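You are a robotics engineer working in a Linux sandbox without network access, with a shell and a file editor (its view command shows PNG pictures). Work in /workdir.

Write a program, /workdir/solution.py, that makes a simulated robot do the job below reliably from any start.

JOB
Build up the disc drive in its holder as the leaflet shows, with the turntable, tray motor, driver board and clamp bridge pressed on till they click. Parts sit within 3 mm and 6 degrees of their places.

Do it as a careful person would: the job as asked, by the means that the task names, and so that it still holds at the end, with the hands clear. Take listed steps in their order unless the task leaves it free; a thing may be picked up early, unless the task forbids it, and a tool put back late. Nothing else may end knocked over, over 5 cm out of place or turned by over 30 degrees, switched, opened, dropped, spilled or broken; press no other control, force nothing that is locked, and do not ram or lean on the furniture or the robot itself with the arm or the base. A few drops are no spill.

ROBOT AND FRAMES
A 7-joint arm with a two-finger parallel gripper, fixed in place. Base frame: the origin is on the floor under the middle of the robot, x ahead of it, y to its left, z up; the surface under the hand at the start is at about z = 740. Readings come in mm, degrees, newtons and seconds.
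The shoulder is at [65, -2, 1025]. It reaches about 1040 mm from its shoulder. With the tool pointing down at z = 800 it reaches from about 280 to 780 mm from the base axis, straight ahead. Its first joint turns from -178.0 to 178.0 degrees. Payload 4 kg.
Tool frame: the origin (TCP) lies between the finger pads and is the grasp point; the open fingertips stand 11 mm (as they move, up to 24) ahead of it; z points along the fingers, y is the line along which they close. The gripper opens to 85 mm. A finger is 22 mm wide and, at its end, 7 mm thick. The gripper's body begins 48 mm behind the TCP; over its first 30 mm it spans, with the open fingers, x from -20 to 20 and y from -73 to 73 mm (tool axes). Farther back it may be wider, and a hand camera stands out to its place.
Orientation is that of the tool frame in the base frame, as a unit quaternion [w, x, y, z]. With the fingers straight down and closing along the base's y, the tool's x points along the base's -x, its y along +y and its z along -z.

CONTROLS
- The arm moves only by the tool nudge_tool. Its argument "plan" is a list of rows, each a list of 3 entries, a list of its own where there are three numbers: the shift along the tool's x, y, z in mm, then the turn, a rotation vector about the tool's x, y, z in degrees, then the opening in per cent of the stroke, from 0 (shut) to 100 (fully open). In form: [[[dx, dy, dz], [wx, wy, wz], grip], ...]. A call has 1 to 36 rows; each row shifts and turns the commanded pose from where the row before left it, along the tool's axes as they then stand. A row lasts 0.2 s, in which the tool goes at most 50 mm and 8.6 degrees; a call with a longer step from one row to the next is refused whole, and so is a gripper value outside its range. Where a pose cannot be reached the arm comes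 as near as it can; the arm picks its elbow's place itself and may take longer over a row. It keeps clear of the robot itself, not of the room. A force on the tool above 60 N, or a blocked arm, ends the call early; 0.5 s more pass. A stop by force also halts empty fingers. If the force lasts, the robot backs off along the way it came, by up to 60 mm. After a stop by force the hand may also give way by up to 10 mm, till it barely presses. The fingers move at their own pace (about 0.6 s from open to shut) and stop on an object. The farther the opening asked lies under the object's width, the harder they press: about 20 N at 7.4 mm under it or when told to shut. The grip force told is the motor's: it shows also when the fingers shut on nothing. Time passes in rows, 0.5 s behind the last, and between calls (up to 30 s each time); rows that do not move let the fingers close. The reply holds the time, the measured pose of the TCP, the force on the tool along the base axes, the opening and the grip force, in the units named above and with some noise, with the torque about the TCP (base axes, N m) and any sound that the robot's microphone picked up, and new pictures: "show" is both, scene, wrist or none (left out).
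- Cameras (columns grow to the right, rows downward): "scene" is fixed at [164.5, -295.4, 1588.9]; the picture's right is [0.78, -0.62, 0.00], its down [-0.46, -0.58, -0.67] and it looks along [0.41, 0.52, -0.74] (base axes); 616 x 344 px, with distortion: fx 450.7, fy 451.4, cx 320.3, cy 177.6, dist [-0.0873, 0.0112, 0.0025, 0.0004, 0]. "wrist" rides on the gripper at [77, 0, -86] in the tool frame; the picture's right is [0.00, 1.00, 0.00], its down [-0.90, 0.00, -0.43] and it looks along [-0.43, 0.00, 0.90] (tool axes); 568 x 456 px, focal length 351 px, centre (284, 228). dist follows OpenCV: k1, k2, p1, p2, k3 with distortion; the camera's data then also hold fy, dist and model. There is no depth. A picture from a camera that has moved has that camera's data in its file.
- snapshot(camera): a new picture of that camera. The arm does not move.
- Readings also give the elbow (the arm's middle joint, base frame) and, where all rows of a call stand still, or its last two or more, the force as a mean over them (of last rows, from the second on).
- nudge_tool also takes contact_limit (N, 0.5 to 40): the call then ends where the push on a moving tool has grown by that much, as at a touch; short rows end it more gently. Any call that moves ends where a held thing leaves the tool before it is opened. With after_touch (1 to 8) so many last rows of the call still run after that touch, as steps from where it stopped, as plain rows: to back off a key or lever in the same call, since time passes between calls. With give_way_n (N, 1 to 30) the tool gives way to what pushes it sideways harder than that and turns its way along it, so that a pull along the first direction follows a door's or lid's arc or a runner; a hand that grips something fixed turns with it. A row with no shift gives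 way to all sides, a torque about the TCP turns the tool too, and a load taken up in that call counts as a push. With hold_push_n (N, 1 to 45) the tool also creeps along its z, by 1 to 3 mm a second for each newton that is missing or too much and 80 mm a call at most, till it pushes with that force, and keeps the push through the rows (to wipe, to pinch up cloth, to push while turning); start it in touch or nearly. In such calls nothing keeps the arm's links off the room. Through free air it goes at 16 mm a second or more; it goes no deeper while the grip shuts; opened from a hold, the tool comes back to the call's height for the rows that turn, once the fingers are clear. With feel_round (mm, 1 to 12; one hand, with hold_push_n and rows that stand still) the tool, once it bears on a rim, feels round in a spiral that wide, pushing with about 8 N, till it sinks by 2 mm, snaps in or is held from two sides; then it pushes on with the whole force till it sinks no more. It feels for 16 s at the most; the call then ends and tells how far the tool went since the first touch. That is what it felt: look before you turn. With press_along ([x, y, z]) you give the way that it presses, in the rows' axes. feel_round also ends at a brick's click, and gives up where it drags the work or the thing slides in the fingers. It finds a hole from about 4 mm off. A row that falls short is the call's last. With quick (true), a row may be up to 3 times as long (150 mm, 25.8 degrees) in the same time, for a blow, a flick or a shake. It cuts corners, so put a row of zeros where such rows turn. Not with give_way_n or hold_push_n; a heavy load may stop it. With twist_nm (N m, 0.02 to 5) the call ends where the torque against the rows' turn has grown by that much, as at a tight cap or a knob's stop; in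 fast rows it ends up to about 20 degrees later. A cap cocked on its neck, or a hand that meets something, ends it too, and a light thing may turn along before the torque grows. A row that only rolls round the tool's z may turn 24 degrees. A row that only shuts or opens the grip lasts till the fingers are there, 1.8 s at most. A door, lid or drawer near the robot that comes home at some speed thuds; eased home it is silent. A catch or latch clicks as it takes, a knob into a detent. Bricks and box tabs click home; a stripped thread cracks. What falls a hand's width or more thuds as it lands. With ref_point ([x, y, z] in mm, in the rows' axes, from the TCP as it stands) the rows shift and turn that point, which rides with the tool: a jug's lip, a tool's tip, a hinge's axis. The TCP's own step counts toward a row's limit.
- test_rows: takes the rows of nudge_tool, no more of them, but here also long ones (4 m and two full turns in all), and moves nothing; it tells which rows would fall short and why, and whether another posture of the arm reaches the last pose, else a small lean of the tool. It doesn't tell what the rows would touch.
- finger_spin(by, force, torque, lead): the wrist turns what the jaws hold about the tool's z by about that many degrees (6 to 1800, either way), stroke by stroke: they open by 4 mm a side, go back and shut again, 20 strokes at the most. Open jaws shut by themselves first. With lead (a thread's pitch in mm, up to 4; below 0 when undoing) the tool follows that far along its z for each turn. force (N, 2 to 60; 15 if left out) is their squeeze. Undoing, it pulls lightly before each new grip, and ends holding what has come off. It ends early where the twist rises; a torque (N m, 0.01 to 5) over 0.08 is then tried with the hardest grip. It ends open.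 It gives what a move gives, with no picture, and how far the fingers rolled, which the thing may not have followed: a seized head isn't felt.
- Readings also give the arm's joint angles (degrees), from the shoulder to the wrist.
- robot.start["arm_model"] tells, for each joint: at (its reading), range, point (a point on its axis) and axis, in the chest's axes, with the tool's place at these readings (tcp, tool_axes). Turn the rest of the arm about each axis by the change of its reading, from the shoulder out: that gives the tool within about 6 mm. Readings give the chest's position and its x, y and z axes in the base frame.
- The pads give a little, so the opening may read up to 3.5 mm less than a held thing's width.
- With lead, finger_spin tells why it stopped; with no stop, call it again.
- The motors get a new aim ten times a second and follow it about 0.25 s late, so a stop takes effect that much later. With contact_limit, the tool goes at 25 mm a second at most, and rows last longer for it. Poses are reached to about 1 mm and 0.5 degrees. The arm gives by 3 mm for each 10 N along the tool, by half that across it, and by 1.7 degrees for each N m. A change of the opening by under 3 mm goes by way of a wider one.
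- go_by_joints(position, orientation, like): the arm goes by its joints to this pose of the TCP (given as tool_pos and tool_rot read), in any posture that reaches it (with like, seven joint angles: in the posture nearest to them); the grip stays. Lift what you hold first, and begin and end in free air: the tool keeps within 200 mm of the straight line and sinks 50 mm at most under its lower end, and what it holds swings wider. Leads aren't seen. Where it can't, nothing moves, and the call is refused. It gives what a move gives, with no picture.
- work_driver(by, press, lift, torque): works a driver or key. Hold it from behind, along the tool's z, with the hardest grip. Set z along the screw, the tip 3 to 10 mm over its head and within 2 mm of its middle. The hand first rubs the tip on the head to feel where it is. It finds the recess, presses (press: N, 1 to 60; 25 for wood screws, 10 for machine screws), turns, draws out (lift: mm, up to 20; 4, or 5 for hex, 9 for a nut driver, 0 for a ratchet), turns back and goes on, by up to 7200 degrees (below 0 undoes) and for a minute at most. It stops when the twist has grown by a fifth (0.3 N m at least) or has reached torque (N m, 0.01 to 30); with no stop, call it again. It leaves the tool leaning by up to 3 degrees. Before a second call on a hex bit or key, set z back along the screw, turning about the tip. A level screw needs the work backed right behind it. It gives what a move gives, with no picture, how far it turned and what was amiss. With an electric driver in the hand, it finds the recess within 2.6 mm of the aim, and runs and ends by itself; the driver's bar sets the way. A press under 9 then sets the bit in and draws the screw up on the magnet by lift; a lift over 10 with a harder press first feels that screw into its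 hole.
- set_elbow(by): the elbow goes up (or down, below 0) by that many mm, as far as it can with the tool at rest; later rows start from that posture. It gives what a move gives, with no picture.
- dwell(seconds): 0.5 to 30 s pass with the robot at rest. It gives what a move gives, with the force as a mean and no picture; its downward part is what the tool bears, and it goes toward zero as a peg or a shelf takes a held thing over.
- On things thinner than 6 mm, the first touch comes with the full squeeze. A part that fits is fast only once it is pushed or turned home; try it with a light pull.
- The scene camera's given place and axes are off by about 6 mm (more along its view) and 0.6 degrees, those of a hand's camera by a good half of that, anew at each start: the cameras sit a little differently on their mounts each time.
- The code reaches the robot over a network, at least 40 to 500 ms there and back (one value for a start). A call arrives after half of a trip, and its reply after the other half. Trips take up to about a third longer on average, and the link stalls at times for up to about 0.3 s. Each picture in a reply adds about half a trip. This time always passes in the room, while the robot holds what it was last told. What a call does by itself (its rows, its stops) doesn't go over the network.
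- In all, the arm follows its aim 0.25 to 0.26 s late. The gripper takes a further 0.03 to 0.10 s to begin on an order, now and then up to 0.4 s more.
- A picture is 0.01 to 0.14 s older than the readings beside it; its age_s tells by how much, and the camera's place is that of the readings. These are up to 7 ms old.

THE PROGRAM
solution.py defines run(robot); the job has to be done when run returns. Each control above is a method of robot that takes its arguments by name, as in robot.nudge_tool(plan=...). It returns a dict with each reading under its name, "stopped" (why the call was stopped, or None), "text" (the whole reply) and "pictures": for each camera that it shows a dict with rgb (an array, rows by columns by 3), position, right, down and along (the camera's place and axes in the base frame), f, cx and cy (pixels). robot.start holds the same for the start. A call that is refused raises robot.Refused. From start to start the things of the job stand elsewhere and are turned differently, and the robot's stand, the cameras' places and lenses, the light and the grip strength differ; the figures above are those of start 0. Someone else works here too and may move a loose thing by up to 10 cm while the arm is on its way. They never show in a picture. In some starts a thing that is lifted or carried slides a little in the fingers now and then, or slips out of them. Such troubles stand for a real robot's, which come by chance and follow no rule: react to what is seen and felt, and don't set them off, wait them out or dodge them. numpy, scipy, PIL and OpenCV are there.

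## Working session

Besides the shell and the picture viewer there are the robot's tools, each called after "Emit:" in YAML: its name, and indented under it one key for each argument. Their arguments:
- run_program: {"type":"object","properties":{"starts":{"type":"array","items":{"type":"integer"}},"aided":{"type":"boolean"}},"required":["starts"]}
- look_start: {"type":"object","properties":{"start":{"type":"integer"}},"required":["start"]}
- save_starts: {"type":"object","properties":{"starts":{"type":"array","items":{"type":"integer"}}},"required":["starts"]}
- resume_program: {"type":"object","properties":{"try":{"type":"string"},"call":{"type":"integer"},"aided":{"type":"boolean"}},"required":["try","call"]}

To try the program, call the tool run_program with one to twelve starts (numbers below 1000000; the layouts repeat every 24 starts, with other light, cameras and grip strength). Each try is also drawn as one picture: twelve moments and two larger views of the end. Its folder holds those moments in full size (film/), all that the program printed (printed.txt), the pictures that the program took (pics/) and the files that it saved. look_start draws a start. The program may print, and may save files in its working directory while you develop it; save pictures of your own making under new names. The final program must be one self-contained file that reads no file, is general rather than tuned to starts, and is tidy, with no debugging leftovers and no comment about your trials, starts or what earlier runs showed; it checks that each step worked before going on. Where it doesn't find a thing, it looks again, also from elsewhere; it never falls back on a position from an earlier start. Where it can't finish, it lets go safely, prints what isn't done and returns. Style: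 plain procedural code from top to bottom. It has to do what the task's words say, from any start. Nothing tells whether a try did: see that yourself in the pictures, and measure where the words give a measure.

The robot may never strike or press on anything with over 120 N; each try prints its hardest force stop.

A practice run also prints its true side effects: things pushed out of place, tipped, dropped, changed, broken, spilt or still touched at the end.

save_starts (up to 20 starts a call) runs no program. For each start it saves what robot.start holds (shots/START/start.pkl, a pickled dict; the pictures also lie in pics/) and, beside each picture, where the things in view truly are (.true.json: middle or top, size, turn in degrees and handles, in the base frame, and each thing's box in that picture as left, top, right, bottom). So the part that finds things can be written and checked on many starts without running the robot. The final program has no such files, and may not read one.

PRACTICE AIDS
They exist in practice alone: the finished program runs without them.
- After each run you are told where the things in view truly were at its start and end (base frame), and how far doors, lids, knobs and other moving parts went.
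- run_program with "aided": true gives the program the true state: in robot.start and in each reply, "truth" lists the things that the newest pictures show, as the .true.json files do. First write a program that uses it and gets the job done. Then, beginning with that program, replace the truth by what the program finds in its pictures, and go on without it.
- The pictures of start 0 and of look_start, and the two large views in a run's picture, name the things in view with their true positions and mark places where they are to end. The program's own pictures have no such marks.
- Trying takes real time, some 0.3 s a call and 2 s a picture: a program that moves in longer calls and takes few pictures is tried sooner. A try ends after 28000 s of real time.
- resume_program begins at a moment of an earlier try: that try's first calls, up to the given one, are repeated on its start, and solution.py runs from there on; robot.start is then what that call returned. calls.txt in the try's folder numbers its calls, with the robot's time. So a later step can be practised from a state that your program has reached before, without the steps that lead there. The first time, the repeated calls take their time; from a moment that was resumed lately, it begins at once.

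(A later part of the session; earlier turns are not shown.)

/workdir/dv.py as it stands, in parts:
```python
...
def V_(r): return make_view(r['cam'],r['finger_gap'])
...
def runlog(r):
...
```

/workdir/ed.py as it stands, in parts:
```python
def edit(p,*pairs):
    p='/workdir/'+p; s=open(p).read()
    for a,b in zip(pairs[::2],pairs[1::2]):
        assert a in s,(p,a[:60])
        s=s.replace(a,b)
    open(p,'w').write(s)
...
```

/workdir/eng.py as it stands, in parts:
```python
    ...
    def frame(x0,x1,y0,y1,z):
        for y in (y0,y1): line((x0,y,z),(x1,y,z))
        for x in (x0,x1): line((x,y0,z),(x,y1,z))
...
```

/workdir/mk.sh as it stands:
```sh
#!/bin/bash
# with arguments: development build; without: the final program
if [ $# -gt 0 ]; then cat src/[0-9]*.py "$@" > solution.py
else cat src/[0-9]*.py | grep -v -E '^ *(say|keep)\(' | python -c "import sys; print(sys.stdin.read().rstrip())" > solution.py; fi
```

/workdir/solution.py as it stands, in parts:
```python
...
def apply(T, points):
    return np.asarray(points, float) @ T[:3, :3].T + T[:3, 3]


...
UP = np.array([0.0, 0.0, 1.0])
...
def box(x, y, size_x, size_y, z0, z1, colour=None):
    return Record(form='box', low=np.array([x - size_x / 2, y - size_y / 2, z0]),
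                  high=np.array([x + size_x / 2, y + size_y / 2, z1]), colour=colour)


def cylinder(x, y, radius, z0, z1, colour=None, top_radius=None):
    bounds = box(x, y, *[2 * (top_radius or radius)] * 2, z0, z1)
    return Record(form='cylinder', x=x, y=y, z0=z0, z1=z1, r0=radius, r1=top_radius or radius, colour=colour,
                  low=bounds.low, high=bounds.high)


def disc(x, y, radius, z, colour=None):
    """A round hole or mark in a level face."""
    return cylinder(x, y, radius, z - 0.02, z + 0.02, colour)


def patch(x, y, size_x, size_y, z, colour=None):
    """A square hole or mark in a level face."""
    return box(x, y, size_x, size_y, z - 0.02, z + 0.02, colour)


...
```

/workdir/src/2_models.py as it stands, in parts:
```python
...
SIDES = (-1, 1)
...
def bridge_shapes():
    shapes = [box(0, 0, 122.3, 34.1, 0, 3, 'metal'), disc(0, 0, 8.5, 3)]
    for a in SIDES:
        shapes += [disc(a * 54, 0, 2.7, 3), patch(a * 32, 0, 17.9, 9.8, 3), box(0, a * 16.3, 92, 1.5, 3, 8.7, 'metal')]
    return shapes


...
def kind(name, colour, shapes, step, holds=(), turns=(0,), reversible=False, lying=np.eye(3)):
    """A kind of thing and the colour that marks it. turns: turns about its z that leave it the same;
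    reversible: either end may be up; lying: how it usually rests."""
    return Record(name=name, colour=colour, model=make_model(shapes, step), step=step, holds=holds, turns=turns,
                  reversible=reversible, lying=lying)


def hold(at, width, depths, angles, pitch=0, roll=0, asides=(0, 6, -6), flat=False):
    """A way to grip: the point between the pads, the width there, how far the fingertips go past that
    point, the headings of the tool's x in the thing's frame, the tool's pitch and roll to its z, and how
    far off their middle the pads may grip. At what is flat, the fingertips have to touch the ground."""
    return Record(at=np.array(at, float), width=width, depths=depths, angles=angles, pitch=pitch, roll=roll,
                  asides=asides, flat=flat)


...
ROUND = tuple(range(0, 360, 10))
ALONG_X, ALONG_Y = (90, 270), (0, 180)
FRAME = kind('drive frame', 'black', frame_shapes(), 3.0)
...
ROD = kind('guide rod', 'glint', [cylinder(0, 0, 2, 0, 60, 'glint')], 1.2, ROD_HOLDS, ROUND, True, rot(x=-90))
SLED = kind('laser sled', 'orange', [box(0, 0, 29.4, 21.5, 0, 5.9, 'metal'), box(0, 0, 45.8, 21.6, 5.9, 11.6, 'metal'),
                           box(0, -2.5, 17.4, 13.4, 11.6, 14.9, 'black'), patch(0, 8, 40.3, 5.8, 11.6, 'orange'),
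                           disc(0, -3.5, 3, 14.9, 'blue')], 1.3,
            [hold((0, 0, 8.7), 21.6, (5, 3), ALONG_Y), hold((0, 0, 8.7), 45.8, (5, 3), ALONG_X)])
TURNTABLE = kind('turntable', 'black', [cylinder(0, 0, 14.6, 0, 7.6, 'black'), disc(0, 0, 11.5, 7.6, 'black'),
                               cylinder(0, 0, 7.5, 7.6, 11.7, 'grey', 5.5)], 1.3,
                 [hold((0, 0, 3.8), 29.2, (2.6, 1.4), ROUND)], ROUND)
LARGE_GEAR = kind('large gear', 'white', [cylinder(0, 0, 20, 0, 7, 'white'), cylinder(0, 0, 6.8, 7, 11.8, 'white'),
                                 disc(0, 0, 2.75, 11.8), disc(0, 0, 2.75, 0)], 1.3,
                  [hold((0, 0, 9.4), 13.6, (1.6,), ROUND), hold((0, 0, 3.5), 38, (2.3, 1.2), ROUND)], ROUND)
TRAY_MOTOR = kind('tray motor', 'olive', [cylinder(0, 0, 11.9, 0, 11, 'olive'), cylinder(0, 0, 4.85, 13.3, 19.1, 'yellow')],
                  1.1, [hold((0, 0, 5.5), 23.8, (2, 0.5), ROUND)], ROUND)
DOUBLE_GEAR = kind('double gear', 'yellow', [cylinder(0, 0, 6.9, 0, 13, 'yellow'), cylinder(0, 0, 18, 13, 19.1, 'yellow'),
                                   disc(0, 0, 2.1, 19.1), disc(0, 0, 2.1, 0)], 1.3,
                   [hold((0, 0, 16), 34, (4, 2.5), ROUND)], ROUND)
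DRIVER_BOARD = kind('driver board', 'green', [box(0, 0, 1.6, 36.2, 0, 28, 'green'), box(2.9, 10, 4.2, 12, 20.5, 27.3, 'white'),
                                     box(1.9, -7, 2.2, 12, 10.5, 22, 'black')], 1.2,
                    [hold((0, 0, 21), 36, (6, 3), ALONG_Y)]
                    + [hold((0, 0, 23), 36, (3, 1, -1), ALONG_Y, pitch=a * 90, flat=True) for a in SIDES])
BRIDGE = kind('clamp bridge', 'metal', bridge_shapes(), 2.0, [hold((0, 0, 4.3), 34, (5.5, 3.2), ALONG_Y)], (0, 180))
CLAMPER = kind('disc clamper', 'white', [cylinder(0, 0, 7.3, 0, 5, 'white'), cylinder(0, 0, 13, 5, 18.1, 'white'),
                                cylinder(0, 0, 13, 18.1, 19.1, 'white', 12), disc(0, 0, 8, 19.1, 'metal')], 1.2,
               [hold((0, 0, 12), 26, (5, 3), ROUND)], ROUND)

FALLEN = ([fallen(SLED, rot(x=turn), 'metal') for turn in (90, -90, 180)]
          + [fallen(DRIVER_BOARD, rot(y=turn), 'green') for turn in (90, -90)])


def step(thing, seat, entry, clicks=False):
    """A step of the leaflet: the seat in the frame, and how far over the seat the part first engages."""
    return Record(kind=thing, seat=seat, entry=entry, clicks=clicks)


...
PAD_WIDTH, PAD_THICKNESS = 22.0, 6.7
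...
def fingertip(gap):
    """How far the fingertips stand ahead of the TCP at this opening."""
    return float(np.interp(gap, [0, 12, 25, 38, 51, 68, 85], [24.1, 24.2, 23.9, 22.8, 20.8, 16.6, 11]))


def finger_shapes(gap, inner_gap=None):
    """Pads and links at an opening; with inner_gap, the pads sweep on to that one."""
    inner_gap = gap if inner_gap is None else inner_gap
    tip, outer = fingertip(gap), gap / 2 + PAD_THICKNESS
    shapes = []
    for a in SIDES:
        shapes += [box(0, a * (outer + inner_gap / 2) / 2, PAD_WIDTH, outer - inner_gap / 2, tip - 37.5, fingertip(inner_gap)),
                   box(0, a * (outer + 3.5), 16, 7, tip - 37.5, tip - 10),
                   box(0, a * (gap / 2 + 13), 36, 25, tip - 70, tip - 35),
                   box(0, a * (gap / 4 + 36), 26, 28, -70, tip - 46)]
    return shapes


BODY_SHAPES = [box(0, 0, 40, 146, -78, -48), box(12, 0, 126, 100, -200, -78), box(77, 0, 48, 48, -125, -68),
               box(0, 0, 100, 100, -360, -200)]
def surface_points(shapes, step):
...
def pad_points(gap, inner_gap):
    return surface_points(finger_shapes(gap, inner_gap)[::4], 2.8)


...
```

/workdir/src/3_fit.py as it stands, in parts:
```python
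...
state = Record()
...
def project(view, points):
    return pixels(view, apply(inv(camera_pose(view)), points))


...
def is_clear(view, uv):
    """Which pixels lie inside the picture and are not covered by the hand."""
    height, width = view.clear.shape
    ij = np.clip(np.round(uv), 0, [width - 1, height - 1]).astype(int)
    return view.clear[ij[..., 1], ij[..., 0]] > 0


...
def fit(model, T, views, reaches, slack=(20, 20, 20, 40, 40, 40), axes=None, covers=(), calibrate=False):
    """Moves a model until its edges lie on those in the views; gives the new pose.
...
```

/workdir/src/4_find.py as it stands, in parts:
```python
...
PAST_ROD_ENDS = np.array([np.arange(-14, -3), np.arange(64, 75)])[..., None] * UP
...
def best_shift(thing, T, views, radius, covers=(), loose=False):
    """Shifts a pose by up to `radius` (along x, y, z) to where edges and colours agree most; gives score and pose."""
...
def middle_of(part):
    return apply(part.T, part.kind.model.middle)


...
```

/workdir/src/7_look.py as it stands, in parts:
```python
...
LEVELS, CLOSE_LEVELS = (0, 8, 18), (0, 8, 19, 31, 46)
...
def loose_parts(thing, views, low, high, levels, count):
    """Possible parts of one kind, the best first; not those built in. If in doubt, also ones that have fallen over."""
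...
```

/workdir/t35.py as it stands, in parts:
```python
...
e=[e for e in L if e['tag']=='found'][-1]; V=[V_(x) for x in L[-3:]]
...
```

```bash
cd /workdir; cat src/4_find.py
```

```text
# ---------------------------------------------------------------- finding things

# Ranges of warmth, greenness and lightness: logarithms, measured against the table's colour.
COLOURS = {'table': ((-0.07, 0.08), (-0.03, 0.03), (-0.9, 0.35)),
           'black': ((0.24, 0.40), (-0.08, -0.01), (-4.0, -0.25)),
           'grey': ((0.31, 0.35), (-0.04, -0.01), (-0.3, 0.45)),
           'metal': ((0.24, 0.33), (-0.07, -0.035), (-0.2, 1.2)),
           'white': ((0.38, 0.44), (-0.06, -0.01), (0.1, 1.2)),
           'olive': ((0.46, 0.58), (-0.02, 0.05), (-0.8, 1.2)),
           'orange': ((1.0, 1.3), (-0.2, 0.08), (-1.5, 0.7)),
           'yellow': ((0.8, 1.3), (0.1, 0.35), (-1.2, 0.8)),
           'green': ((0.2, 0.5), (0.15, 1.2), (-1.9, 0.2)),
           'blue': ((-0.9, -0.3), (-0.12, 0.1), (-1.6, 0.6)),
           'glint': ((0.08, 0.38), (-0.07, 0.0), (-0.8, 1.2))}
COLOUR_SLACK = (0.03, 0.02, 0.15)
TABLE_LOW, TABLE_HIGH = np.array([270.0, -360.0]), np.array([980.0, 660.0])
CONVINCING = 0.65
PAST_ROD_ENDS = np.array([np.arange(-14, -3), np.arange(64, 75)])[..., None] * UP
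TILT_RINGS = ((0, 1), (25, 6), (50, 8), (90, 12), (135, 8), (180, 1))


def shades(rgb):
    red, green, blue = np.moveaxis(np.log(rgb + 2), -1, 0)
    return np.stack([red - blue, green - (red + blue) / 2, (red + green + blue) / 3], -1)


def toned_down(values):
    """Shades with very strong warm or cool colours brought back to a common strength."""
    excess = values[..., :1] - np.clip(values[..., :1], -0.9, 1.3)
    return values - excess * np.float32([1, 0, 0]) - abs(excess) * np.float32([0, 0.37, -0.33])


def table_shade(views):
    """The table's colour: the commonest one among the cooler half of all pixels."""
    values = np.vstack([shades(image_of(view)[view.clear > 0][::20]) for view in views])
    values = values[values[:, 0] < np.median(values[:, 0])]
    counts, bounds = np.histogram(values[:, 0], np.arange(-1, 1, 0.02))
    return np.median(values[abs(values[:, 0] - bounds[counts.argmax()] - 0.01) < 0.04], 0)


def colour_likeness(image, colour):
    """How well each pixel has this colour, from 0 to 1.

    A glint must also stand out from what is round it; glare may hide any of the light colours.
    """
    values = toned_down(shades(image) - state.table_shade)
    table = (abs(values[..., 0]) < 0.06) & (values[..., 2] > -0.8)
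    if table.mean() > 0.03:
        values[..., 2] -= np.median(values[table, 2])
    excess = (values - np.clip(values, *np.float32(COLOURS[colour]).T)) / np.float32(COLOUR_SLACK)
    match = np.exp(-np.square(excess).sum(2))
    if colour == 'glint':
        round_about = shades(np.float32(cv2.medianBlur(np.uint8(image), 19)))
        warmer, _, lighter = np.moveaxis(shades(image) - round_about, -1, 0)
        grain = cv2.GaussianBlur(abs(lighter - cv2.GaussianBlur(lighter, (0, 0), 1.5)), (0, 0), 1.2)
        match *= np.clip(4 * abs(warmer) + 4 * np.maximum(lighter, 0) + 12 * grain - 0.2, 0, 1)
    elif colour in ('metal', 'olive', 'white'):
        match[image.max(2) > 243] = 0.6
    return match


@lru_cache(16)
def colour_map(view, colour):
    """The likeness to a colour where the view is clear. It is kept with the view, in a byte for each pixel."""
    if colour not in view.maps:
        view.maps[colour] = np.uint8(255.9 * colour_likeness(image_of(view), colour))
    return view.maps[colour] * view.clear / np.float32(255)


def change_map(view, before, size):
    """How much each pixel differs from an earlier view from nearly the same place, from 0 to 255.

    What is much wider than `size` pixels is taken for a shadow.
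    """
    uv = np.stack(np.meshgrid(*map(np.arange, view.clear.shape[::-1])), -1)
    uv = project(before, on_level(view, uv, state.table_z + 20))
    new, old = (shades(cv2.GaussianBlur(image, (0, 0), 0.8) + 8)
                for image in (image_of(view), sample(image_of(before), uv)))
    new -= cv2.medianBlur(np.uint8(np.clip(128 + 200 * (new - old), 0, 255)), 2 * size + 1) / 200 - 0.64
    excess = (new - np.clip(new, cv2.erode(old, None), cv2.dilate(old, None))) / (0.06, 0.04, 0.08)
    return np.uint8(255.9 * (1 - np.exp(-np.square(excess).sum(2))) * is_clear(before, uv))


def make_grid(low, high, cell):
    xy = np.stack(np.meshgrid(*(np.float32(np.arange(low[k], high[k], cell)) for k in (0, 1))), -1)
    return Record(low=np.float64(xy[0, 0]), cell=cell, xy=xy)


def onto_grid(view, image, grid, z):
    """What a picture shows on a level grid at height z."""
    M = inv(camera_pose(view))[:3] @ [[grid.cell, 0, grid.low[0]], [0, grid.cell, grid.low[1]], [0, 0, z], [0, 0, 1]]
    K = np.array([[view.focal, 0, view.centre[0]], [0, view.focal, view.centre[1]], [0, 0, 1]])
    return cv2.warpPerspective(image, K @ M, grid.xy.shape[1::-1], flags=cv2.INTER_LINEAR | cv2.WARP_INVERSE_MAP)


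def colour_on_grid(views, colour, grid, z):
    """The mean of the views' colour maps on a level grid."""
    seen = sum(onto_grid(view, np.float32(view.clear), grid, z) for view in views)
    return sum(onto_grid(view, colour_map(view, colour), grid, z) for view in views) / (seen + 0.2)


def from_above(model, T, grid):
    """The height of a model over each cell of a grid (-inf where it is not), and the shape on top there."""
    heights, shapes = np.full(grid.xy.shape[:2], -np.inf, np.float32), np.full(grid.xy.shape[:2], -1, np.int8)
    corners = apply(T, model.corners)[:, :2]
    near = ((grid.xy >= corners.min(0)) & (grid.xy <= corners.max(0))).all(2)
    depth = cast(model, apply(inv(T), np.c_[grid.xy[near], np.full(near.sum(), 2000)]), -T[2, :3])
    heights[near], shapes[near] = 2000 - depth.min(1), depth.argmin(1)
    return heights, np.where(heights > -np.inf, shapes, -1)


def on_grid(grid, values, points):
    """The values of the cells under points."""
    i, j = (((points[..., k] - grid.low[k]) / grid.cell + 0.5).astype(int) for k in (0, 1))
    return values.reshape(-1, *values.shape[2:]).take(j * values.shape[1] + i, 0, mode='clip')


def bare_ground():
    """A height map of the empty table. `tall` is to hold what the travelling hand must keep away from."""
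    ground = make_grid(TABLE_LOW - 100, TABLE_HIGH + 150, 1.0)
    ground.heights = ground.least = ground.tall = np.full(ground.xy.shape[:2], state.table_z, np.float32)
    return ground


def add_to_ground(thing):
    """Enters a thing that stays where it is into the height map."""
    ground = state.ground
    ground.heights = np.maximum(ground.heights, from_above(thing.kind.model, thing.T, ground)[0])
    ground.least, ground.most = cv2.erode(ground.heights, np.ones((4, 4))), cv2.dilate(ground.heights, np.ones((4, 4)))


def resting(thing, T, shifts=np.zeros((1, 3))):
    """How plausible it is, from 0 to 1, that a loose thing lies so: not in the ground, nor far over it."""
    model = thing.model
    points = apply(T, np.vstack([model.points[::1 + len(model.points) // 60], model.flanks[::3, :3]]))
    points[len(points) - len(model.flanks[::3]):, 2] -= model.flanks[::3, 3] * np.hypot(*T[:2, 2])
    points = points + shifts[:, None]
    sunk = (on_grid(state.ground, state.ground.least, points) - points[..., 2]).max(1)
    afloat = (points[..., 2] - on_grid(state.ground, state.ground.most, points)).min(1)
    sunk, afloat = np.maximum([sunk, afloat], 1) - 1
    return np.exp(-(sunk / 2.5) ** 2) * (0.6 + 0.4 * np.exp(-(afloat / 2) ** 2))


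def templates(thing, cell):
    """Weights for the colours of a resting thing seen from above; and the heights of its mark and its middle."""
    model = thing.model
    T = pose(-thing.lying @ model.middle, thing.lying)
    corners = apply(T, model.corners)
    border = int(np.ceil(max(4, corners[:, :2].min() / -12) / cell))
    half = cell * (np.ceil(norm(corners[:, :2], axis=1).max() / cell) + border + 7 * (thing is ROD))
    grid = make_grid((-half, -half), (half + cell / 2,) * 2, cell)
    heights, shapes = from_above(model, T, grid)
    colours = np.array(model.colours + [None])[shapes]
    weights = {c: (colours == c) / np.sqrt((colours == c).sum()) for c in set(colours.flat) - {None}}
    weights[thing.colour] *= 2
    total = sum(w.sum() for w in weights.values())
    ring = (cv2.dilate(np.uint8(shapes >= 0), np.ones((2 * border + 1,) * 2)) > 0) & (shapes < 0)
    ring = ring / ring.sum()
    if thing is ROD:
        past_ends = (abs(grid.xy[..., 0]) < 2) & (abs(grid.xy[..., 1]) > 33)
        ring += 0.7 * past_ends / past_ends.sum()
    weights[thing.colour] -= weights[thing.colour].sum() * ring
    mark = np.median(heights[colours == thing.colour])
    return {c: np.float32(w / total) for c, w in weights.items()}, mark - corners[:, 2].min(), -corners[:, 2].min()


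def in_frame(xy):
    """Which points of the table lie within the drive frame."""
    return (abs((xy - state.frame.T[:2, 3]) @ state.frame.T[:2, :2]) < (64, 86)).all(-1)


def candidates(thing, views, low, high, levels, count):
    """The likeliest places of a thing by its colours, as poses of its middle.

    The deck's edges look much like rods, so in the frame only a change can show one.
    """
    grid = make_grid(low, high, 1.4 if thing is ROD else max(thing.step, 2.0))
    weights, mark, middle = templates(thing, grid.cell)
    size = len(weights[thing.colour])
    turn = 360 if len(thing.turns) == 1 else 180 if len(thing.turns) == 2 or thing is ROD else 1
    best, where = np.zeros(grid.xy.shape[:2], np.float32), np.zeros(grid.xy.shape[:2] + (2,))
    floor = on_grid(state.ground, state.ground.least, grid.xy)
    for level in levels:
        maps = {c: colour_on_grid(views, c, grid, state.table_z + level + mark) for c in weights}
        for yaw in np.arange(0, turn, 6 if thing is ROD else 10):
            M = cv2.getRotationMatrix2D((size // 2, size // 2), -yaw, 1)
            score = sum(cv2.filter2D(maps[c], -1, cv2.warpAffine(w, M, (size, size)), borderType=cv2.BORDER_CONSTANT)
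                        for c, w in weights.items())
            score *= floor < state.table_z + level + 4
            where[score > best] = level, yaw
            best = np.maximum(best, score)
    best[on_grid(state.ground, state.ground.tall, grid.xy) > state.table_z + 25] = 0
    if thing is ROD and not views[0].shows_change:
        best[in_frame(grid.xy)] = 0
    found = []
    while len(found) < count and best.max() > 0.04:
        at = np.unravel_index(best.argmax(), best.shape)
        found.append(pose((*grid.xy[at], state.table_z + where[at][0] + middle), rot(z=where[at][1])))
        best[norm(grid.xy - grid.xy[at], axis=2) < np.clip(0.3 * size * grid.cell, 12, 20 if thing.holds else 60)] = 0
    return found


def attitudes(thing, T):
    """Ways a part may lie, as turns (base axes) from the level pose T."""
    if thing is ROD:
        return [rot(z=yaw) @ rot(*tilt * np.cross(UP, T[:3, 2])) for yaw in (-3, 0, 3) for tilt in (0, -11, 11)]
    rings = TILT_RINGS[:4] if thing.reversible else TILT_RINGS if thing.turns is ROUND else ((0, 1), (13, 6))
    tilts = [rot(*rot(z=360 * k / n) @ [tilt, 0, 0]) for tilt, n in rings for k in range(n)]
    return [R @ rot(z=yaw) for R in tilts for yaw in ((0, 180) if len(thing.turns) == 1 else (0,))]


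def showing(views, point, count=4):
    """The nearest views that show a point."""
    views = [view for view in views if is_clear(view, project(view, point))]
    return sorted(views, key=lambda view: norm(view.given[:3, 3] - point))[:count]


def colour_samples(thing, T, view, covers=()):
    """Pixels by the colour that they should have; under None, those round the thing."""
    corners = project(view, apply(T, thing.model.corners))
    middle, size, turn = cv2.minAreaRect(np.float32(np.clip(corners, -200, 800)))
    spread = np.mgrid[-0.5:0.5:26j, -0.5:0.5:26j].reshape(2, -1).T * np.add(size, 8)
    uv, shapes = shapes_at(thing.model, T, view, middle + spread @ rot(z=turn)[:2, :2].T, covers)
    colours = np.array([c or 'any' for c in thing.model.colours] + [None])[shapes]
    return {c: uv[colours == c] for c in set(colours) - {'any'}}


def rod_likeness(T, view):
    """How much a view shows a thin, sparkling bar here, with the same ground on both sides and free ends."""
    middle = apply(T, ROD.model.middle)
    side = unit(np.cross(T[:3, 2], camera_pose(view)[:3, 3] - middle))
    along, across = np.meshgrid(np.arange(-44, 45.0), np.arange(-6, 6.1, 0.75))
    uv = project(view, middle + along[..., None] * T[:3, 2] + across[..., None] * side)
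    strip = shades(sample(image_of(view), uv)) * [10, 10, 5]
    clear = is_clear(view, uv).all(0)
    on_rod = clear & (abs(along[0]) < 28)
    if on_rod.sum() < 20:
        return 0.0
    uneven = norm(strip[1] - strip[-2], axis=1)
    apart = np.minimum(norm(strip - strip[1], axis=2), norm(strip - strip[-2], axis=2))
    ridge = np.clip(apart[6:11].max(0), 0, 1) / (1 + uneven ** 2)
    goes_on = np.clip(np.maximum(apart.max(0), uneven) - 0.3, 0, 1) * clear
    ends = sorted(np.median(goes_on[sign * along[0] > 33]) for sign in SIDES)
    sparkle = np.median(abs(np.diff(strip[6:11, on_rod, 2], 2)).max(0))
    darker = np.median((strip[[1, -2], :, 2].min(0) - strip[6:11, :, 2].min(0))[on_rod])
    return (np.mean(ridge[on_rod]) * (1 - 0.7 * ends[0]) * (1 - 0.3 * ends[1])
            * np.clip(sparkle / 0.25, 0.3, 1) * np.clip(2 - darker, 0, 1))


def gleam(T, views):
    """How much more it glints on a rod in this pose than beside it and past its ends."""
    total = 0.0
    for view in views:
        side = unit(np.cross(T[:3, 2], camera_pose(view)[:3, 3] - T[:3, 3]))
        along, across = np.meshgrid(np.arange(-7.5, 68), [-4, -3, -1.2, 0, 1.2, 3, 4])
        uv = project(view, T[:3, 3] + along[..., None] * T[:3, 2] + across[..., None] * side)
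        glint = sample(colour_map(view, 'glint'), uv)
        ridge = (glint[2:5].mean(0) - glint[[0, 1, 5, 6]].mean(0)) * is_clear(view, uv[3])
        total += ridge[8:-8].sum() - ridge[:8].sum() - ridge[-8:].sum()
    return total / 60 / max(len(views), 1)


def fit_rod(T, views, freedom):
    """Moves a rod to where it gleams most; freedom: rows of a shift and a turn (base axes) that it may make."""
    best = gleam(T, views)
    for size in (4, 2, 2, 1, 1, 0.5, 0.5, 0.25):
        for change in size * np.vstack([freedom, np.negative(freedom)]):
            other = shifted(turned(ROD, T, rot(*change[3:])), change[:3])
            if gleam(other, views) > best:
                T, best = other, gleam(other, views)
    return T


def colour_match(thing, T, view, covers):
    """How well the pixels on a thing have its colours, and those round it have not."""
    match = {c: sample(colour_map(view, c or thing.colour), uv[None]).mean()
             for c, uv in colour_samples(thing, T, view, covers).items()}
    spill = match.pop(None, 0)
    return np.sqrt(match[thing.colour] * np.mean(list(match.values()))) * (1 - spill) if thing.colour in match else 0.0


def agreement(thing, T, views, covers=()):
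    """How well a thing in this pose explains the views' edges and colours, from 0 to 1."""
    scores, counts = [0], [10]
    for view in views:
        support, count = edge_support(thing.model, T, view, covers)
        if count and thing is ROD:
            shine = max(gleam(T, [view]), 0)
            scores.append(shine if view.shows_change else rod_likeness(T, view) * np.sqrt(shine))
        elif count:
            scores.append(support * colour_match(thing, T, view, covers))
        counts += [count] * bool(count)
    return float(np.average(scores, weights=counts))


def best_shift(thing, T, views, radius, covers=(), loose=False):
    """Shifts a pose by up to `radius` (along x, y, z) to where edges and colours agree most; gives score and pose."""
    shifts = np.mgrid[-1:1:15j, -1:1:15j, -1:1:9j].reshape(3, -1).T * radius
    middle = apply(T, thing.model.middle)
    total = 0.1 - 1e-4 * np.square(shifts).sum(1)
    for view in views:
        offsets = np.round(project(view, middle + shifts) - project(view, middle)).astype(int)
        reach = min(abs(offsets).max(), 40)
        scores = shift_scores(view, *visible_edges(thing.model, T, view, covers)[1:], reach)
        groups = [(c or thing.colour, uv[::1 + len(uv) // 120], 0.4 if c == thing.colour else 0.15 if c else -0.4)
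                  for c, uv in colour_samples(thing, T, view, covers).items()]
        if thing is ROD:
            groups.append(('glint', project(view, apply(T, PAST_ROD_ENDS)).reshape(-1, 2), -0.3))
        for colour, uv, weight in groups:
            scores += shifted_sums(colour_map(view, colour), uv, np.full(len(uv), weight / len(uv)), reach)
        total += scores[tuple(np.clip(offsets, -reach, reach).T[::-1] + reach)]
    if loose:
        total *= resting(thing, T, shifts)
    return total.max(), shifted(T, shifts[total.argmax()])


def middle_of(part):
    return apply(part.T, part.kind.model.middle)


def turned(thing, T, R):
    """A pose turned by R (base axes) about the thing's middle."""
    middle = apply(T, thing.model.middle)
    return pose(middle, R) @ shifted(T, -middle)


def levelled(thing, T):
    """The pose without tilt, on the ground that lies under the thing's middle."""
    axis = T[:3, 2] if thing is ROD else T[:3, :3] @ thing.lying[2]
    T = turned(thing, T, rot(*turn_onto(axis, axis * [1, 1, 0] if thing is ROD else UP)))
    floor = on_grid(state.ground, state.ground.least, apply(T, thing.model.middle))
    return shifted(T, UP * (floor - apply(T, thing.model.points)[:, 2].min()))


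def not_sunk(thing, T):
    """The pose raised as far as the thing would reach into the ground."""
    points = apply(T, thing.model.points)
    return shifted(T, UP * np.clip((on_grid(state.ground, state.ground.least, points) - points[:, 2]).max(), 0, 1.5))


def fit_loose(thing, T, views, level=False):
    """A loose part fitted to the edges, free to tilt or kept level."""
    if thing is ROD:
        along, side = T[:3, 2], unit(np.cross(UP, T[:3, 2]))
        freedom = [(*side, 0, 0, 0), (0, 0, 0, 0, 0, 2), (*along, 0, 0, 0), (0, 0, 1, 0, 0, 0), (0, 0, 0, *2 * side)]
        T = fit_rod(T, views, freedom[:3] if level else freedom)
    else:
        slack = (3, 3, 0.01, 0.01, 0.01, 15) if level else (3, 3, 3, 15, 15, 15)
        T = fit(thing.model, T, views, (8, 6, 4, 3, 2, 2, 1.5)[0 if thing.step >= 2 else 2:], slack, covers=state.covers)
    score = agreement(thing, T, views, state.covers) * resting(thing, T)[0]
    return Record(kind=thing, T=T, score=score * (1.2 if level else 1))


def best_of(thing, guesses, views, radius, count):
    """Fits the most promising guesses at a loose part, and the best one once more as lying level."""
    ranked = sorted((best_shift(thing, T, views, (radius,) * 3, state.covers, True) for T in guesses), key=lambda r: -r[0])
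    best = max((fit_loose(thing, T, views) for _, T in ranked[:count]), key=lambda part: part.score)
    T = best_shift(thing, levelled(thing, best.T), views, (4, 4, 0), state.covers)[1]
    return max(best, fit_loose(thing, T, views, level=True), key=lambda part: part.score)


def polish(part, views):
    """Tries other attitudes, and then poses round the best one, until none explains the views better."""
    thing = part.kind
    angle = 150 / norm(np.ptp(thing.model.corners, axis=0)) + 4
    level = levelled(thing, part.T)
    guesses = [turned(thing, level, R) for R in attitudes(thing, level)]
    for first in (True, False, False, False):
        other = best_of(thing, guesses, views, 7 if first else 4, 18)
        if other.score > part.score + 0.005:
            part = other
        elif not first:
            break
        guesses = [turned(thing, part.T, rot(*a * axis)) for a in (angle, -angle) for axis in np.eye(3)]
    return part


def find_parts(thing, views, low, high, levels, count, taken):
    """Possible parts of one kind within a rectangle and away from the points taken, the best first."""
    found = []
    for place in candidates(thing, views, low, high, levels, count):
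        T = place @ pose(R=thing.lying) @ pose(-thing.model.middle)
        near = showing(views, place[:3, 3])
        turns = attitudes(thing, T)
        for tried in ([R for R in turns if R[2, 2] > 0.999], turns):
            part = best_of(thing, [turned(thing, T, R) for R in tried], near, 7, 3)
            if all(norm(middle_of(part) - point) > 8 for point in taken):
                if part.score > CONVINCING:
                    return [part]
                taken = [*taken, middle_of(part)] if tried is turns else taken
                found += [part] * (tried is turns)
    return sorted(found, key=lambda part: -part.score)


def right_way_round(thing, T, views):
    """A pose or its half turn, whichever has more of its edges in the views."""
    def support(T):
        shares, counts = np.transpose([edge_support(thing.model, T, view) for view in views])
        return shares @ counts / (counts.sum() + 1)
    return max(T, T @ pose(R=rot(z=180)), key=support)


def find_fixture(thing, views, low, high, others=()):
    """The best fit of something large that stands level on the table, apart from the others."""
    found = [Record(kind=thing, T=np.eye(4), score=0.0)]
    places = candidates(thing, views, low, high, (0,), 8)
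    slack = (30, 30, 0.01, 0.001, 0.001, 10)
    for place in [T for T in places if all(norm(T[:2, 3] - other.T[:2, 3]) > 120 for other in others)][:2]:
        for turn in (0, 180):
            T = place @ pose(R=rot(z=turn)) @ pose(-thing.model.middle)
            near = sorted(views, key=lambda view: -is_clear(view, project(view, apply(T, thing.model.points))).sum())
            T = fit(thing.model, T, near[:4], (24, 14, 7, 7, 5, 4, 3), slack)
            T = fit(thing.model, right_way_round(thing, T, near[:8]), near[:4], (3, 2), slack)
            found.append(Record(kind=thing, T=T, score=agreement(thing, T, near[:4])))
    return max(found, key=lambda fixture: fixture.score)


def find_leaflet(views, low, high):
    """The leaflet leans back from its foot: the long near side of the largest white patch."""
    grid = make_grid(low, high, 2.0)
    white = np.uint8(colour_on_grid(views, 'white', grid, state.table_z) > 0.35)
    white = cv2.morphologyEx(white, cv2.MORPH_OPEN, np.ones((3, 3)))
    patches = cv2.findContours(white, cv2.RETR_EXTERNAL, cv2.CHAIN_APPROX_SIMPLE)[0]
    if not patches or cv2.contourArea(max(patches, key=cv2.contourArea)) < 1500:
        return []
    hull = cv2.convexHull(max(patches, key=cv2.contourArea))
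    corners = grid.low + grid.cell * cv2.approxPolyDP(hull, 3, True)[:, 0]
    a, b = max(zip(corners, np.roll(corners, -1, 0)), key=lambda side: side[0][1] - side[1][1])
    return [Record(kind=LEAFLET, T=pose((*(a + b) / 2, state.table_z), rot(z=heading(b - a)) @ LEAFLET.lying))]
```

```bash
cd /workdir; sh mk.sh; awk 'length>120 {print FILENAME": "FNR": "$0}' src/*.py | grep -v -E ': +(say|keep)\('; python -m pyflakes solution.py 2>&1 | head; python -m py_compile solution.py && echo compiled; wc solution.py
```

```text
src/2_models.py: 101: TRAY_MOTOR = kind('tray motor', 'olive', [cylinder(0, 0, 11.9, 0, 11, 'olive'), cylinder(0, 0, 4.85, 13.3, 19.1, 'yellow')],
src/2_models.py: 103: DOUBLE_GEAR = kind('double gear', 'yellow', [cylinder(0, 0, 6.9, 0, 13, 'yellow'), cylinder(0, 0, 18, 13, 19.1, 'yellow'),
src/2_models.py: 106: DRIVER_BOARD = kind('driver board', 'green', [box(0, 0, 1.6, 36.2, 0, 28, 'green'), box(2.9, 10, 4.2, 12, 20.5, 27.3, 'white'),
src/2_models.py: 155:         shapes += [box(0, a * (outer + inner_gap / 2) / 2, PAD_WIDTH, outer - inner_gap / 2, tip - 37.5, fingertip(inner_gap)),
src/2_models.py: 183:     return np.vstack([pad_points(gap, inner_gap), surface_points(finger_shapes(gap), 8), surface_points(BODY_SHAPES, 20)])
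src/3_fit.py: 45:     hull = cv2.convexHull(np.round(project(view, apply(part.T, part.kind.model.points)).clip(-9999, 9999)).astype(np.int32))
src/4_find.py: 349:         T = fit(thing.model, T, views, (8, 6, 4, 3, 2, 2, 1.5)[0 if thing.step >= 2 else 2:], slack, covers=state.covers)
src/4_find.py: 356:     ranked = sorted((best_shift(thing, T, views, (radius,) * 3, state.covers, True) for T in guesses), key=lambda r: -r[0])
src/6_grip.py: 45:     wide = cv2.morphologyEx(cv2.morphologyEx(taken, cv2.MORPH_CLOSE, np.ones((3, 3))), cv2.MORPH_OPEN, np.ones((45, 45)))
src/7_look.py: 34:     views = close + [view for view in views if is_clear(view, project(view, apply(frame.T, FRAME.model.points))).mean() > 0.5]
python3.13: No module named pyflakes
compiled
 1875 11772 90229 solution.py
```

```bash
cd /workdir; cp -r src old/src_030; cat > e1.py <<'E'
from ed import *
p='/workdir/src/2_models.py'; s=open(p).read()
i=s.index("SLED = kind("); j=s.index("FALLEN = (")
s=s[:i]+'''SLED = kind('laser sled', 'orange',
            [box(0, 0, 29.4, 21.5, 0, 5.9, 'metal'), box(0, 0, 45.8, 21.6, 5.9, 11.6, 'metal'),
             box(0, -2.5, 17.4, 13.4, 11.6, 14.9, 'black'), patch(0, 8, 40.3, 5.8, 11.6, 'orange'),
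             disc(0, -3.5, 3, 14.9, 'blue')], 1.3,
            [hold((0, 0, 8.7), 21.6, (5, 3), ALONG_Y), hold((0, 0, 8.7), 45.8, (5, 3), ALONG_X)])
TURNTABLE = kind('turntable', 'black',
                 [cylinder(0, 0, 14.6, 0, 7.6, 'black'), disc(0, 0, 11.5, 7.6, 'black'),
                  cylinder(0, 0, 7.5, 7.6, 11.7, 'grey', 5.5)], 1.3,
                 [hold((0, 0, 3.8), 29.2, (2.6, 1.4), ROUND)], ROUND)
LARGE_GEAR = kind('large gear', 'white',
                  [cylinder(0, 0, 20, 0, 7, 'white'), cylinder(0, 0, 6.8, 7, 11.8, 'white'),
                   disc(0, 0, 2.75, 11.8), disc(0, 0, 2.75, 0)], 1.3,
                  [hold((0, 0, 9.4), 13.6, (1.6,), ROUND), hold((0, 0, 3.5), 38, (2.3, 1.2), ROUND)], ROUND)
TRAY_MOTOR = kind('tray motor', 'olive',
                  [cylinder(0, 0, 11.9, 0, 11, 'olive'), cylinder(0, 0, 4.85, 13.3, 19.1, 'yellow')], 1.1,
                  [hold((0, 0, 5.5), 23.8, (2, 0.5), ROUND)], ROUND)
DOUBLE_GEAR = kind('double gear', 'yellow',
                   [cylinder(0, 0, 6.9, 0, 13, 'yellow'), cylinder(0, 0, 18, 13, 19.1, 'yellow'),
                    disc(0, 0, 2.1, 19.1), disc(0, 0, 2.1, 0)], 1.3,
                   [hold((0, 0, 16), 34, (4, 2.5), ROUND)], ROUND)
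DRIVER_BOARD = kind('driver board', 'green',
                    [box(0, 0, 1.6, 36.2, 0, 28, 'green'), box(2.9, 10, 4.2, 12, 20.5, 27.3, 'white'),
                     box(1.9, -7, 2.2, 12, 10.5, 22, 'black')], 1.2,
                    [hold((0, 0, 21), 36, (6, 3), ALONG_Y)]
                    + [hold((0, 0, 23), 36, (3, 1, -1), ALONG_Y, pitch=a * 90, flat=True) for a in SIDES])
BRIDGE = kind('clamp bridge', 'metal', bridge_shapes(), 2.0, [hold((0, 0, 4.3), 34, (5.5, 3.2), ALONG_Y)], (0, 180))
CLAMPER = kind('disc clamper', 'white',
               [cylinder(0, 0, 7.3, 0, 5, 'white'), cylinder(0, 0, 13, 5, 18.1, 'white'),
                cylinder(0, 0, 13, 18.1, 19.1, 'white', 12), disc(0, 0, 8, 19.1, 'metal')], 1.2,
               [hold((0, 0, 12), 26, (5, 3), ROUND)], ROUND)

'''+s[j:]
open(p,'w').write(s)
edit('src/2_models.py',
"""    tip, outer = fingertip(gap), gap / 2 + PAD_THICKNESS
""","""    tip, inner, outer = fingertip(gap), inner_gap / 2, gap / 2 + PAD_THICKNESS
""",
"box(0, a * (outer + inner_gap / 2) / 2, PAD_WIDTH, outer - inner_gap / 2, tip - 37.5, fingertip(inner_gap))",
"box(0, a * (outer + inner) / 2, PAD_WIDTH, outer - inner, tip - 37.5, fingertip(inner_gap))",
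"""    return np.vstack([pad_points(gap, inner_gap), surface_points(finger_shapes(gap), 8), surface_points(BODY_SHAPES, 20)])""",
"""    return np.vstack([pad_points(gap, inner_gap), surface_points(finger_shapes(gap), 8),
                      surface_points(BODY_SHAPES, 20)])""")
edit('src/3_fit.py',
"""    hull = cv2.convexHull(np.round(project(view, apply(part.T, part.kind.model.points)).clip(-9999, 9999)).astype(np.int32))
""","""    uv = project(view, apply(part.T, part.kind.model.points)).clip(-9999, 9999)
    hull = cv2.convexHull(np.round(uv).astype(np.int32))
""")
edit('src/4_find.py',
"""        T = fit(thing.model, T, views, (8, 6, 4, 3, 2, 2, 1.5)[0 if thing.step >= 2 else 2:], slack, covers=state.covers)
""","""        reaches = (8, 6, 4, 3, 2, 2, 1.5) if thing.step >= 2 else (4, 3, 2, 2, 1.5)
        T = fit(thing.model, T, views, reaches, slack, covers=state.covers)
""",
"""    ranked = sorted((best_shift(thing, T, views, (radius,) * 3, state.covers, True) for T in guesses), key=lambda r: -r[0])
""","""    ranked = [best_shift(thing, T, views, (radius,) * 3, state.covers, True) for T in guesses]
    ranked.sort(key=lambda guess: -guess[0])
""",
"""PAST_ROD_ENDS = np.array([np.arange(-14, -3), np.arange(64, 75)])[..., None] * UP
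""","",
"""            groups.append(('glint', project(view, apply(T, PAST_ROD_ENDS)).reshape(-1, 2), -0.3))
""","""            past_ends = np.outer(np.r_[-14:-3, 64:75], UP)
            groups.append(('glint', project(view, apply(T, past_ends)), -0.3))
""")
edit('src/6_grip.py',
"""    wide = cv2.morphologyEx(cv2.morphologyEx(taken, cv2.MORPH_CLOSE, np.ones((3, 3))), cv2.MORPH_OPEN, np.ones((45, 45)))
""","""    wide = cv2.morphologyEx(taken, cv2.MORPH_CLOSE, np.ones((3, 3)))
    wide = cv2.morphologyEx(wide, cv2.MORPH_OPEN, np.ones((45, 45)))
""")
edit('src/7_look.py',
"""    views = close + [view for view in views if is_clear(view, project(view, apply(frame.T, FRAME.model.points))).mean() > 0.5]
""","""    points = apply(frame.T, FRAME.model.points)
    views = close + [view for view in views if is_clear(view, project(view, points)).mean() > 0.5]
""")
E
python e1.py; sh mk.sh dbg.py; python -m py_compile solution.py; export OMP_NUM_THREADS=1 OPENBLAS_NUM_THREADS=1; cat t35.py | head -12; cat > t40.py <<'E'
from dv import *
L=runlog('029_start81')
V=[V_(e) for e in L if e['call'] in (175,176,177) and 'cam' in e]
state.mishaps=0
p=loose_parts(ROD,V,np.array([400,-200.]),np.array([600,0.]),CLOSE_LEVELS,3)
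print([(round(q.score,2),middle_of(q)) for q in p])
E
python t40.py
```

```text
# offline: plans for far rods
from dv import *
L=runlog('026_start52'); S=pickle.load(open('runs/026_start52/log.pkl','rb'))[1]
state.ground.tall=np.repeat(np.repeat(np.float32(S['tall']),4,0),4,1)[:state.ground.heights.shape[0],:state.ground.heights.shape[1]]
for st in STEPS[:6]: add_to_ground(Record(kind=st.kind,T=seat_of(st)))
state.failed_grips=[]; state.free_spot=np.array([370,330,740.])
e=[e for e in L if e['tag']=='found'][-1]; V=[V_(x) for x in L[-3:]]
def rep(T,V):
    t=time.time(); g=choose_grip(ROD,Record(kind=ROD,T=T,views=V),seat_of(STEPS[6]))
    print(apply(T,ROD.model.middle),T[:3,2],'NONE' if g is None else '%s c%.1f w%.0f/%.1f lean %.0f>%.0f y_z %.2f at %s'%('seat' if g.to_seat else 'ASIDE',g.cost,g.width,g.spare,norm(split_turn(g.start)[1]),norm(split_turn(g.end@inv(g.in_hand))[1]),g.start[2,1],(g.at-[0,0,fingertip(g.width)]).round(1)),'%.0fs'%(time.time()-t),flush=True)
rep(e['T'],V)
import dv; dv.unknown_heights=lambda p,v: state.ground.heights
[(np.float64(0.55), array([514.47, -97.53, 741.9 ])), (np.float64(0.17), array([ 519.91, -123.36,  741.9 ])), (np.float64(0.04), array([436.14,  -4.64, 795.82])), (np.float64(0.02), array([414.01,  -5.42, 789.65])), (np.float64(0.0), array([526.16, -10.11, 741.9 ]))]
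```

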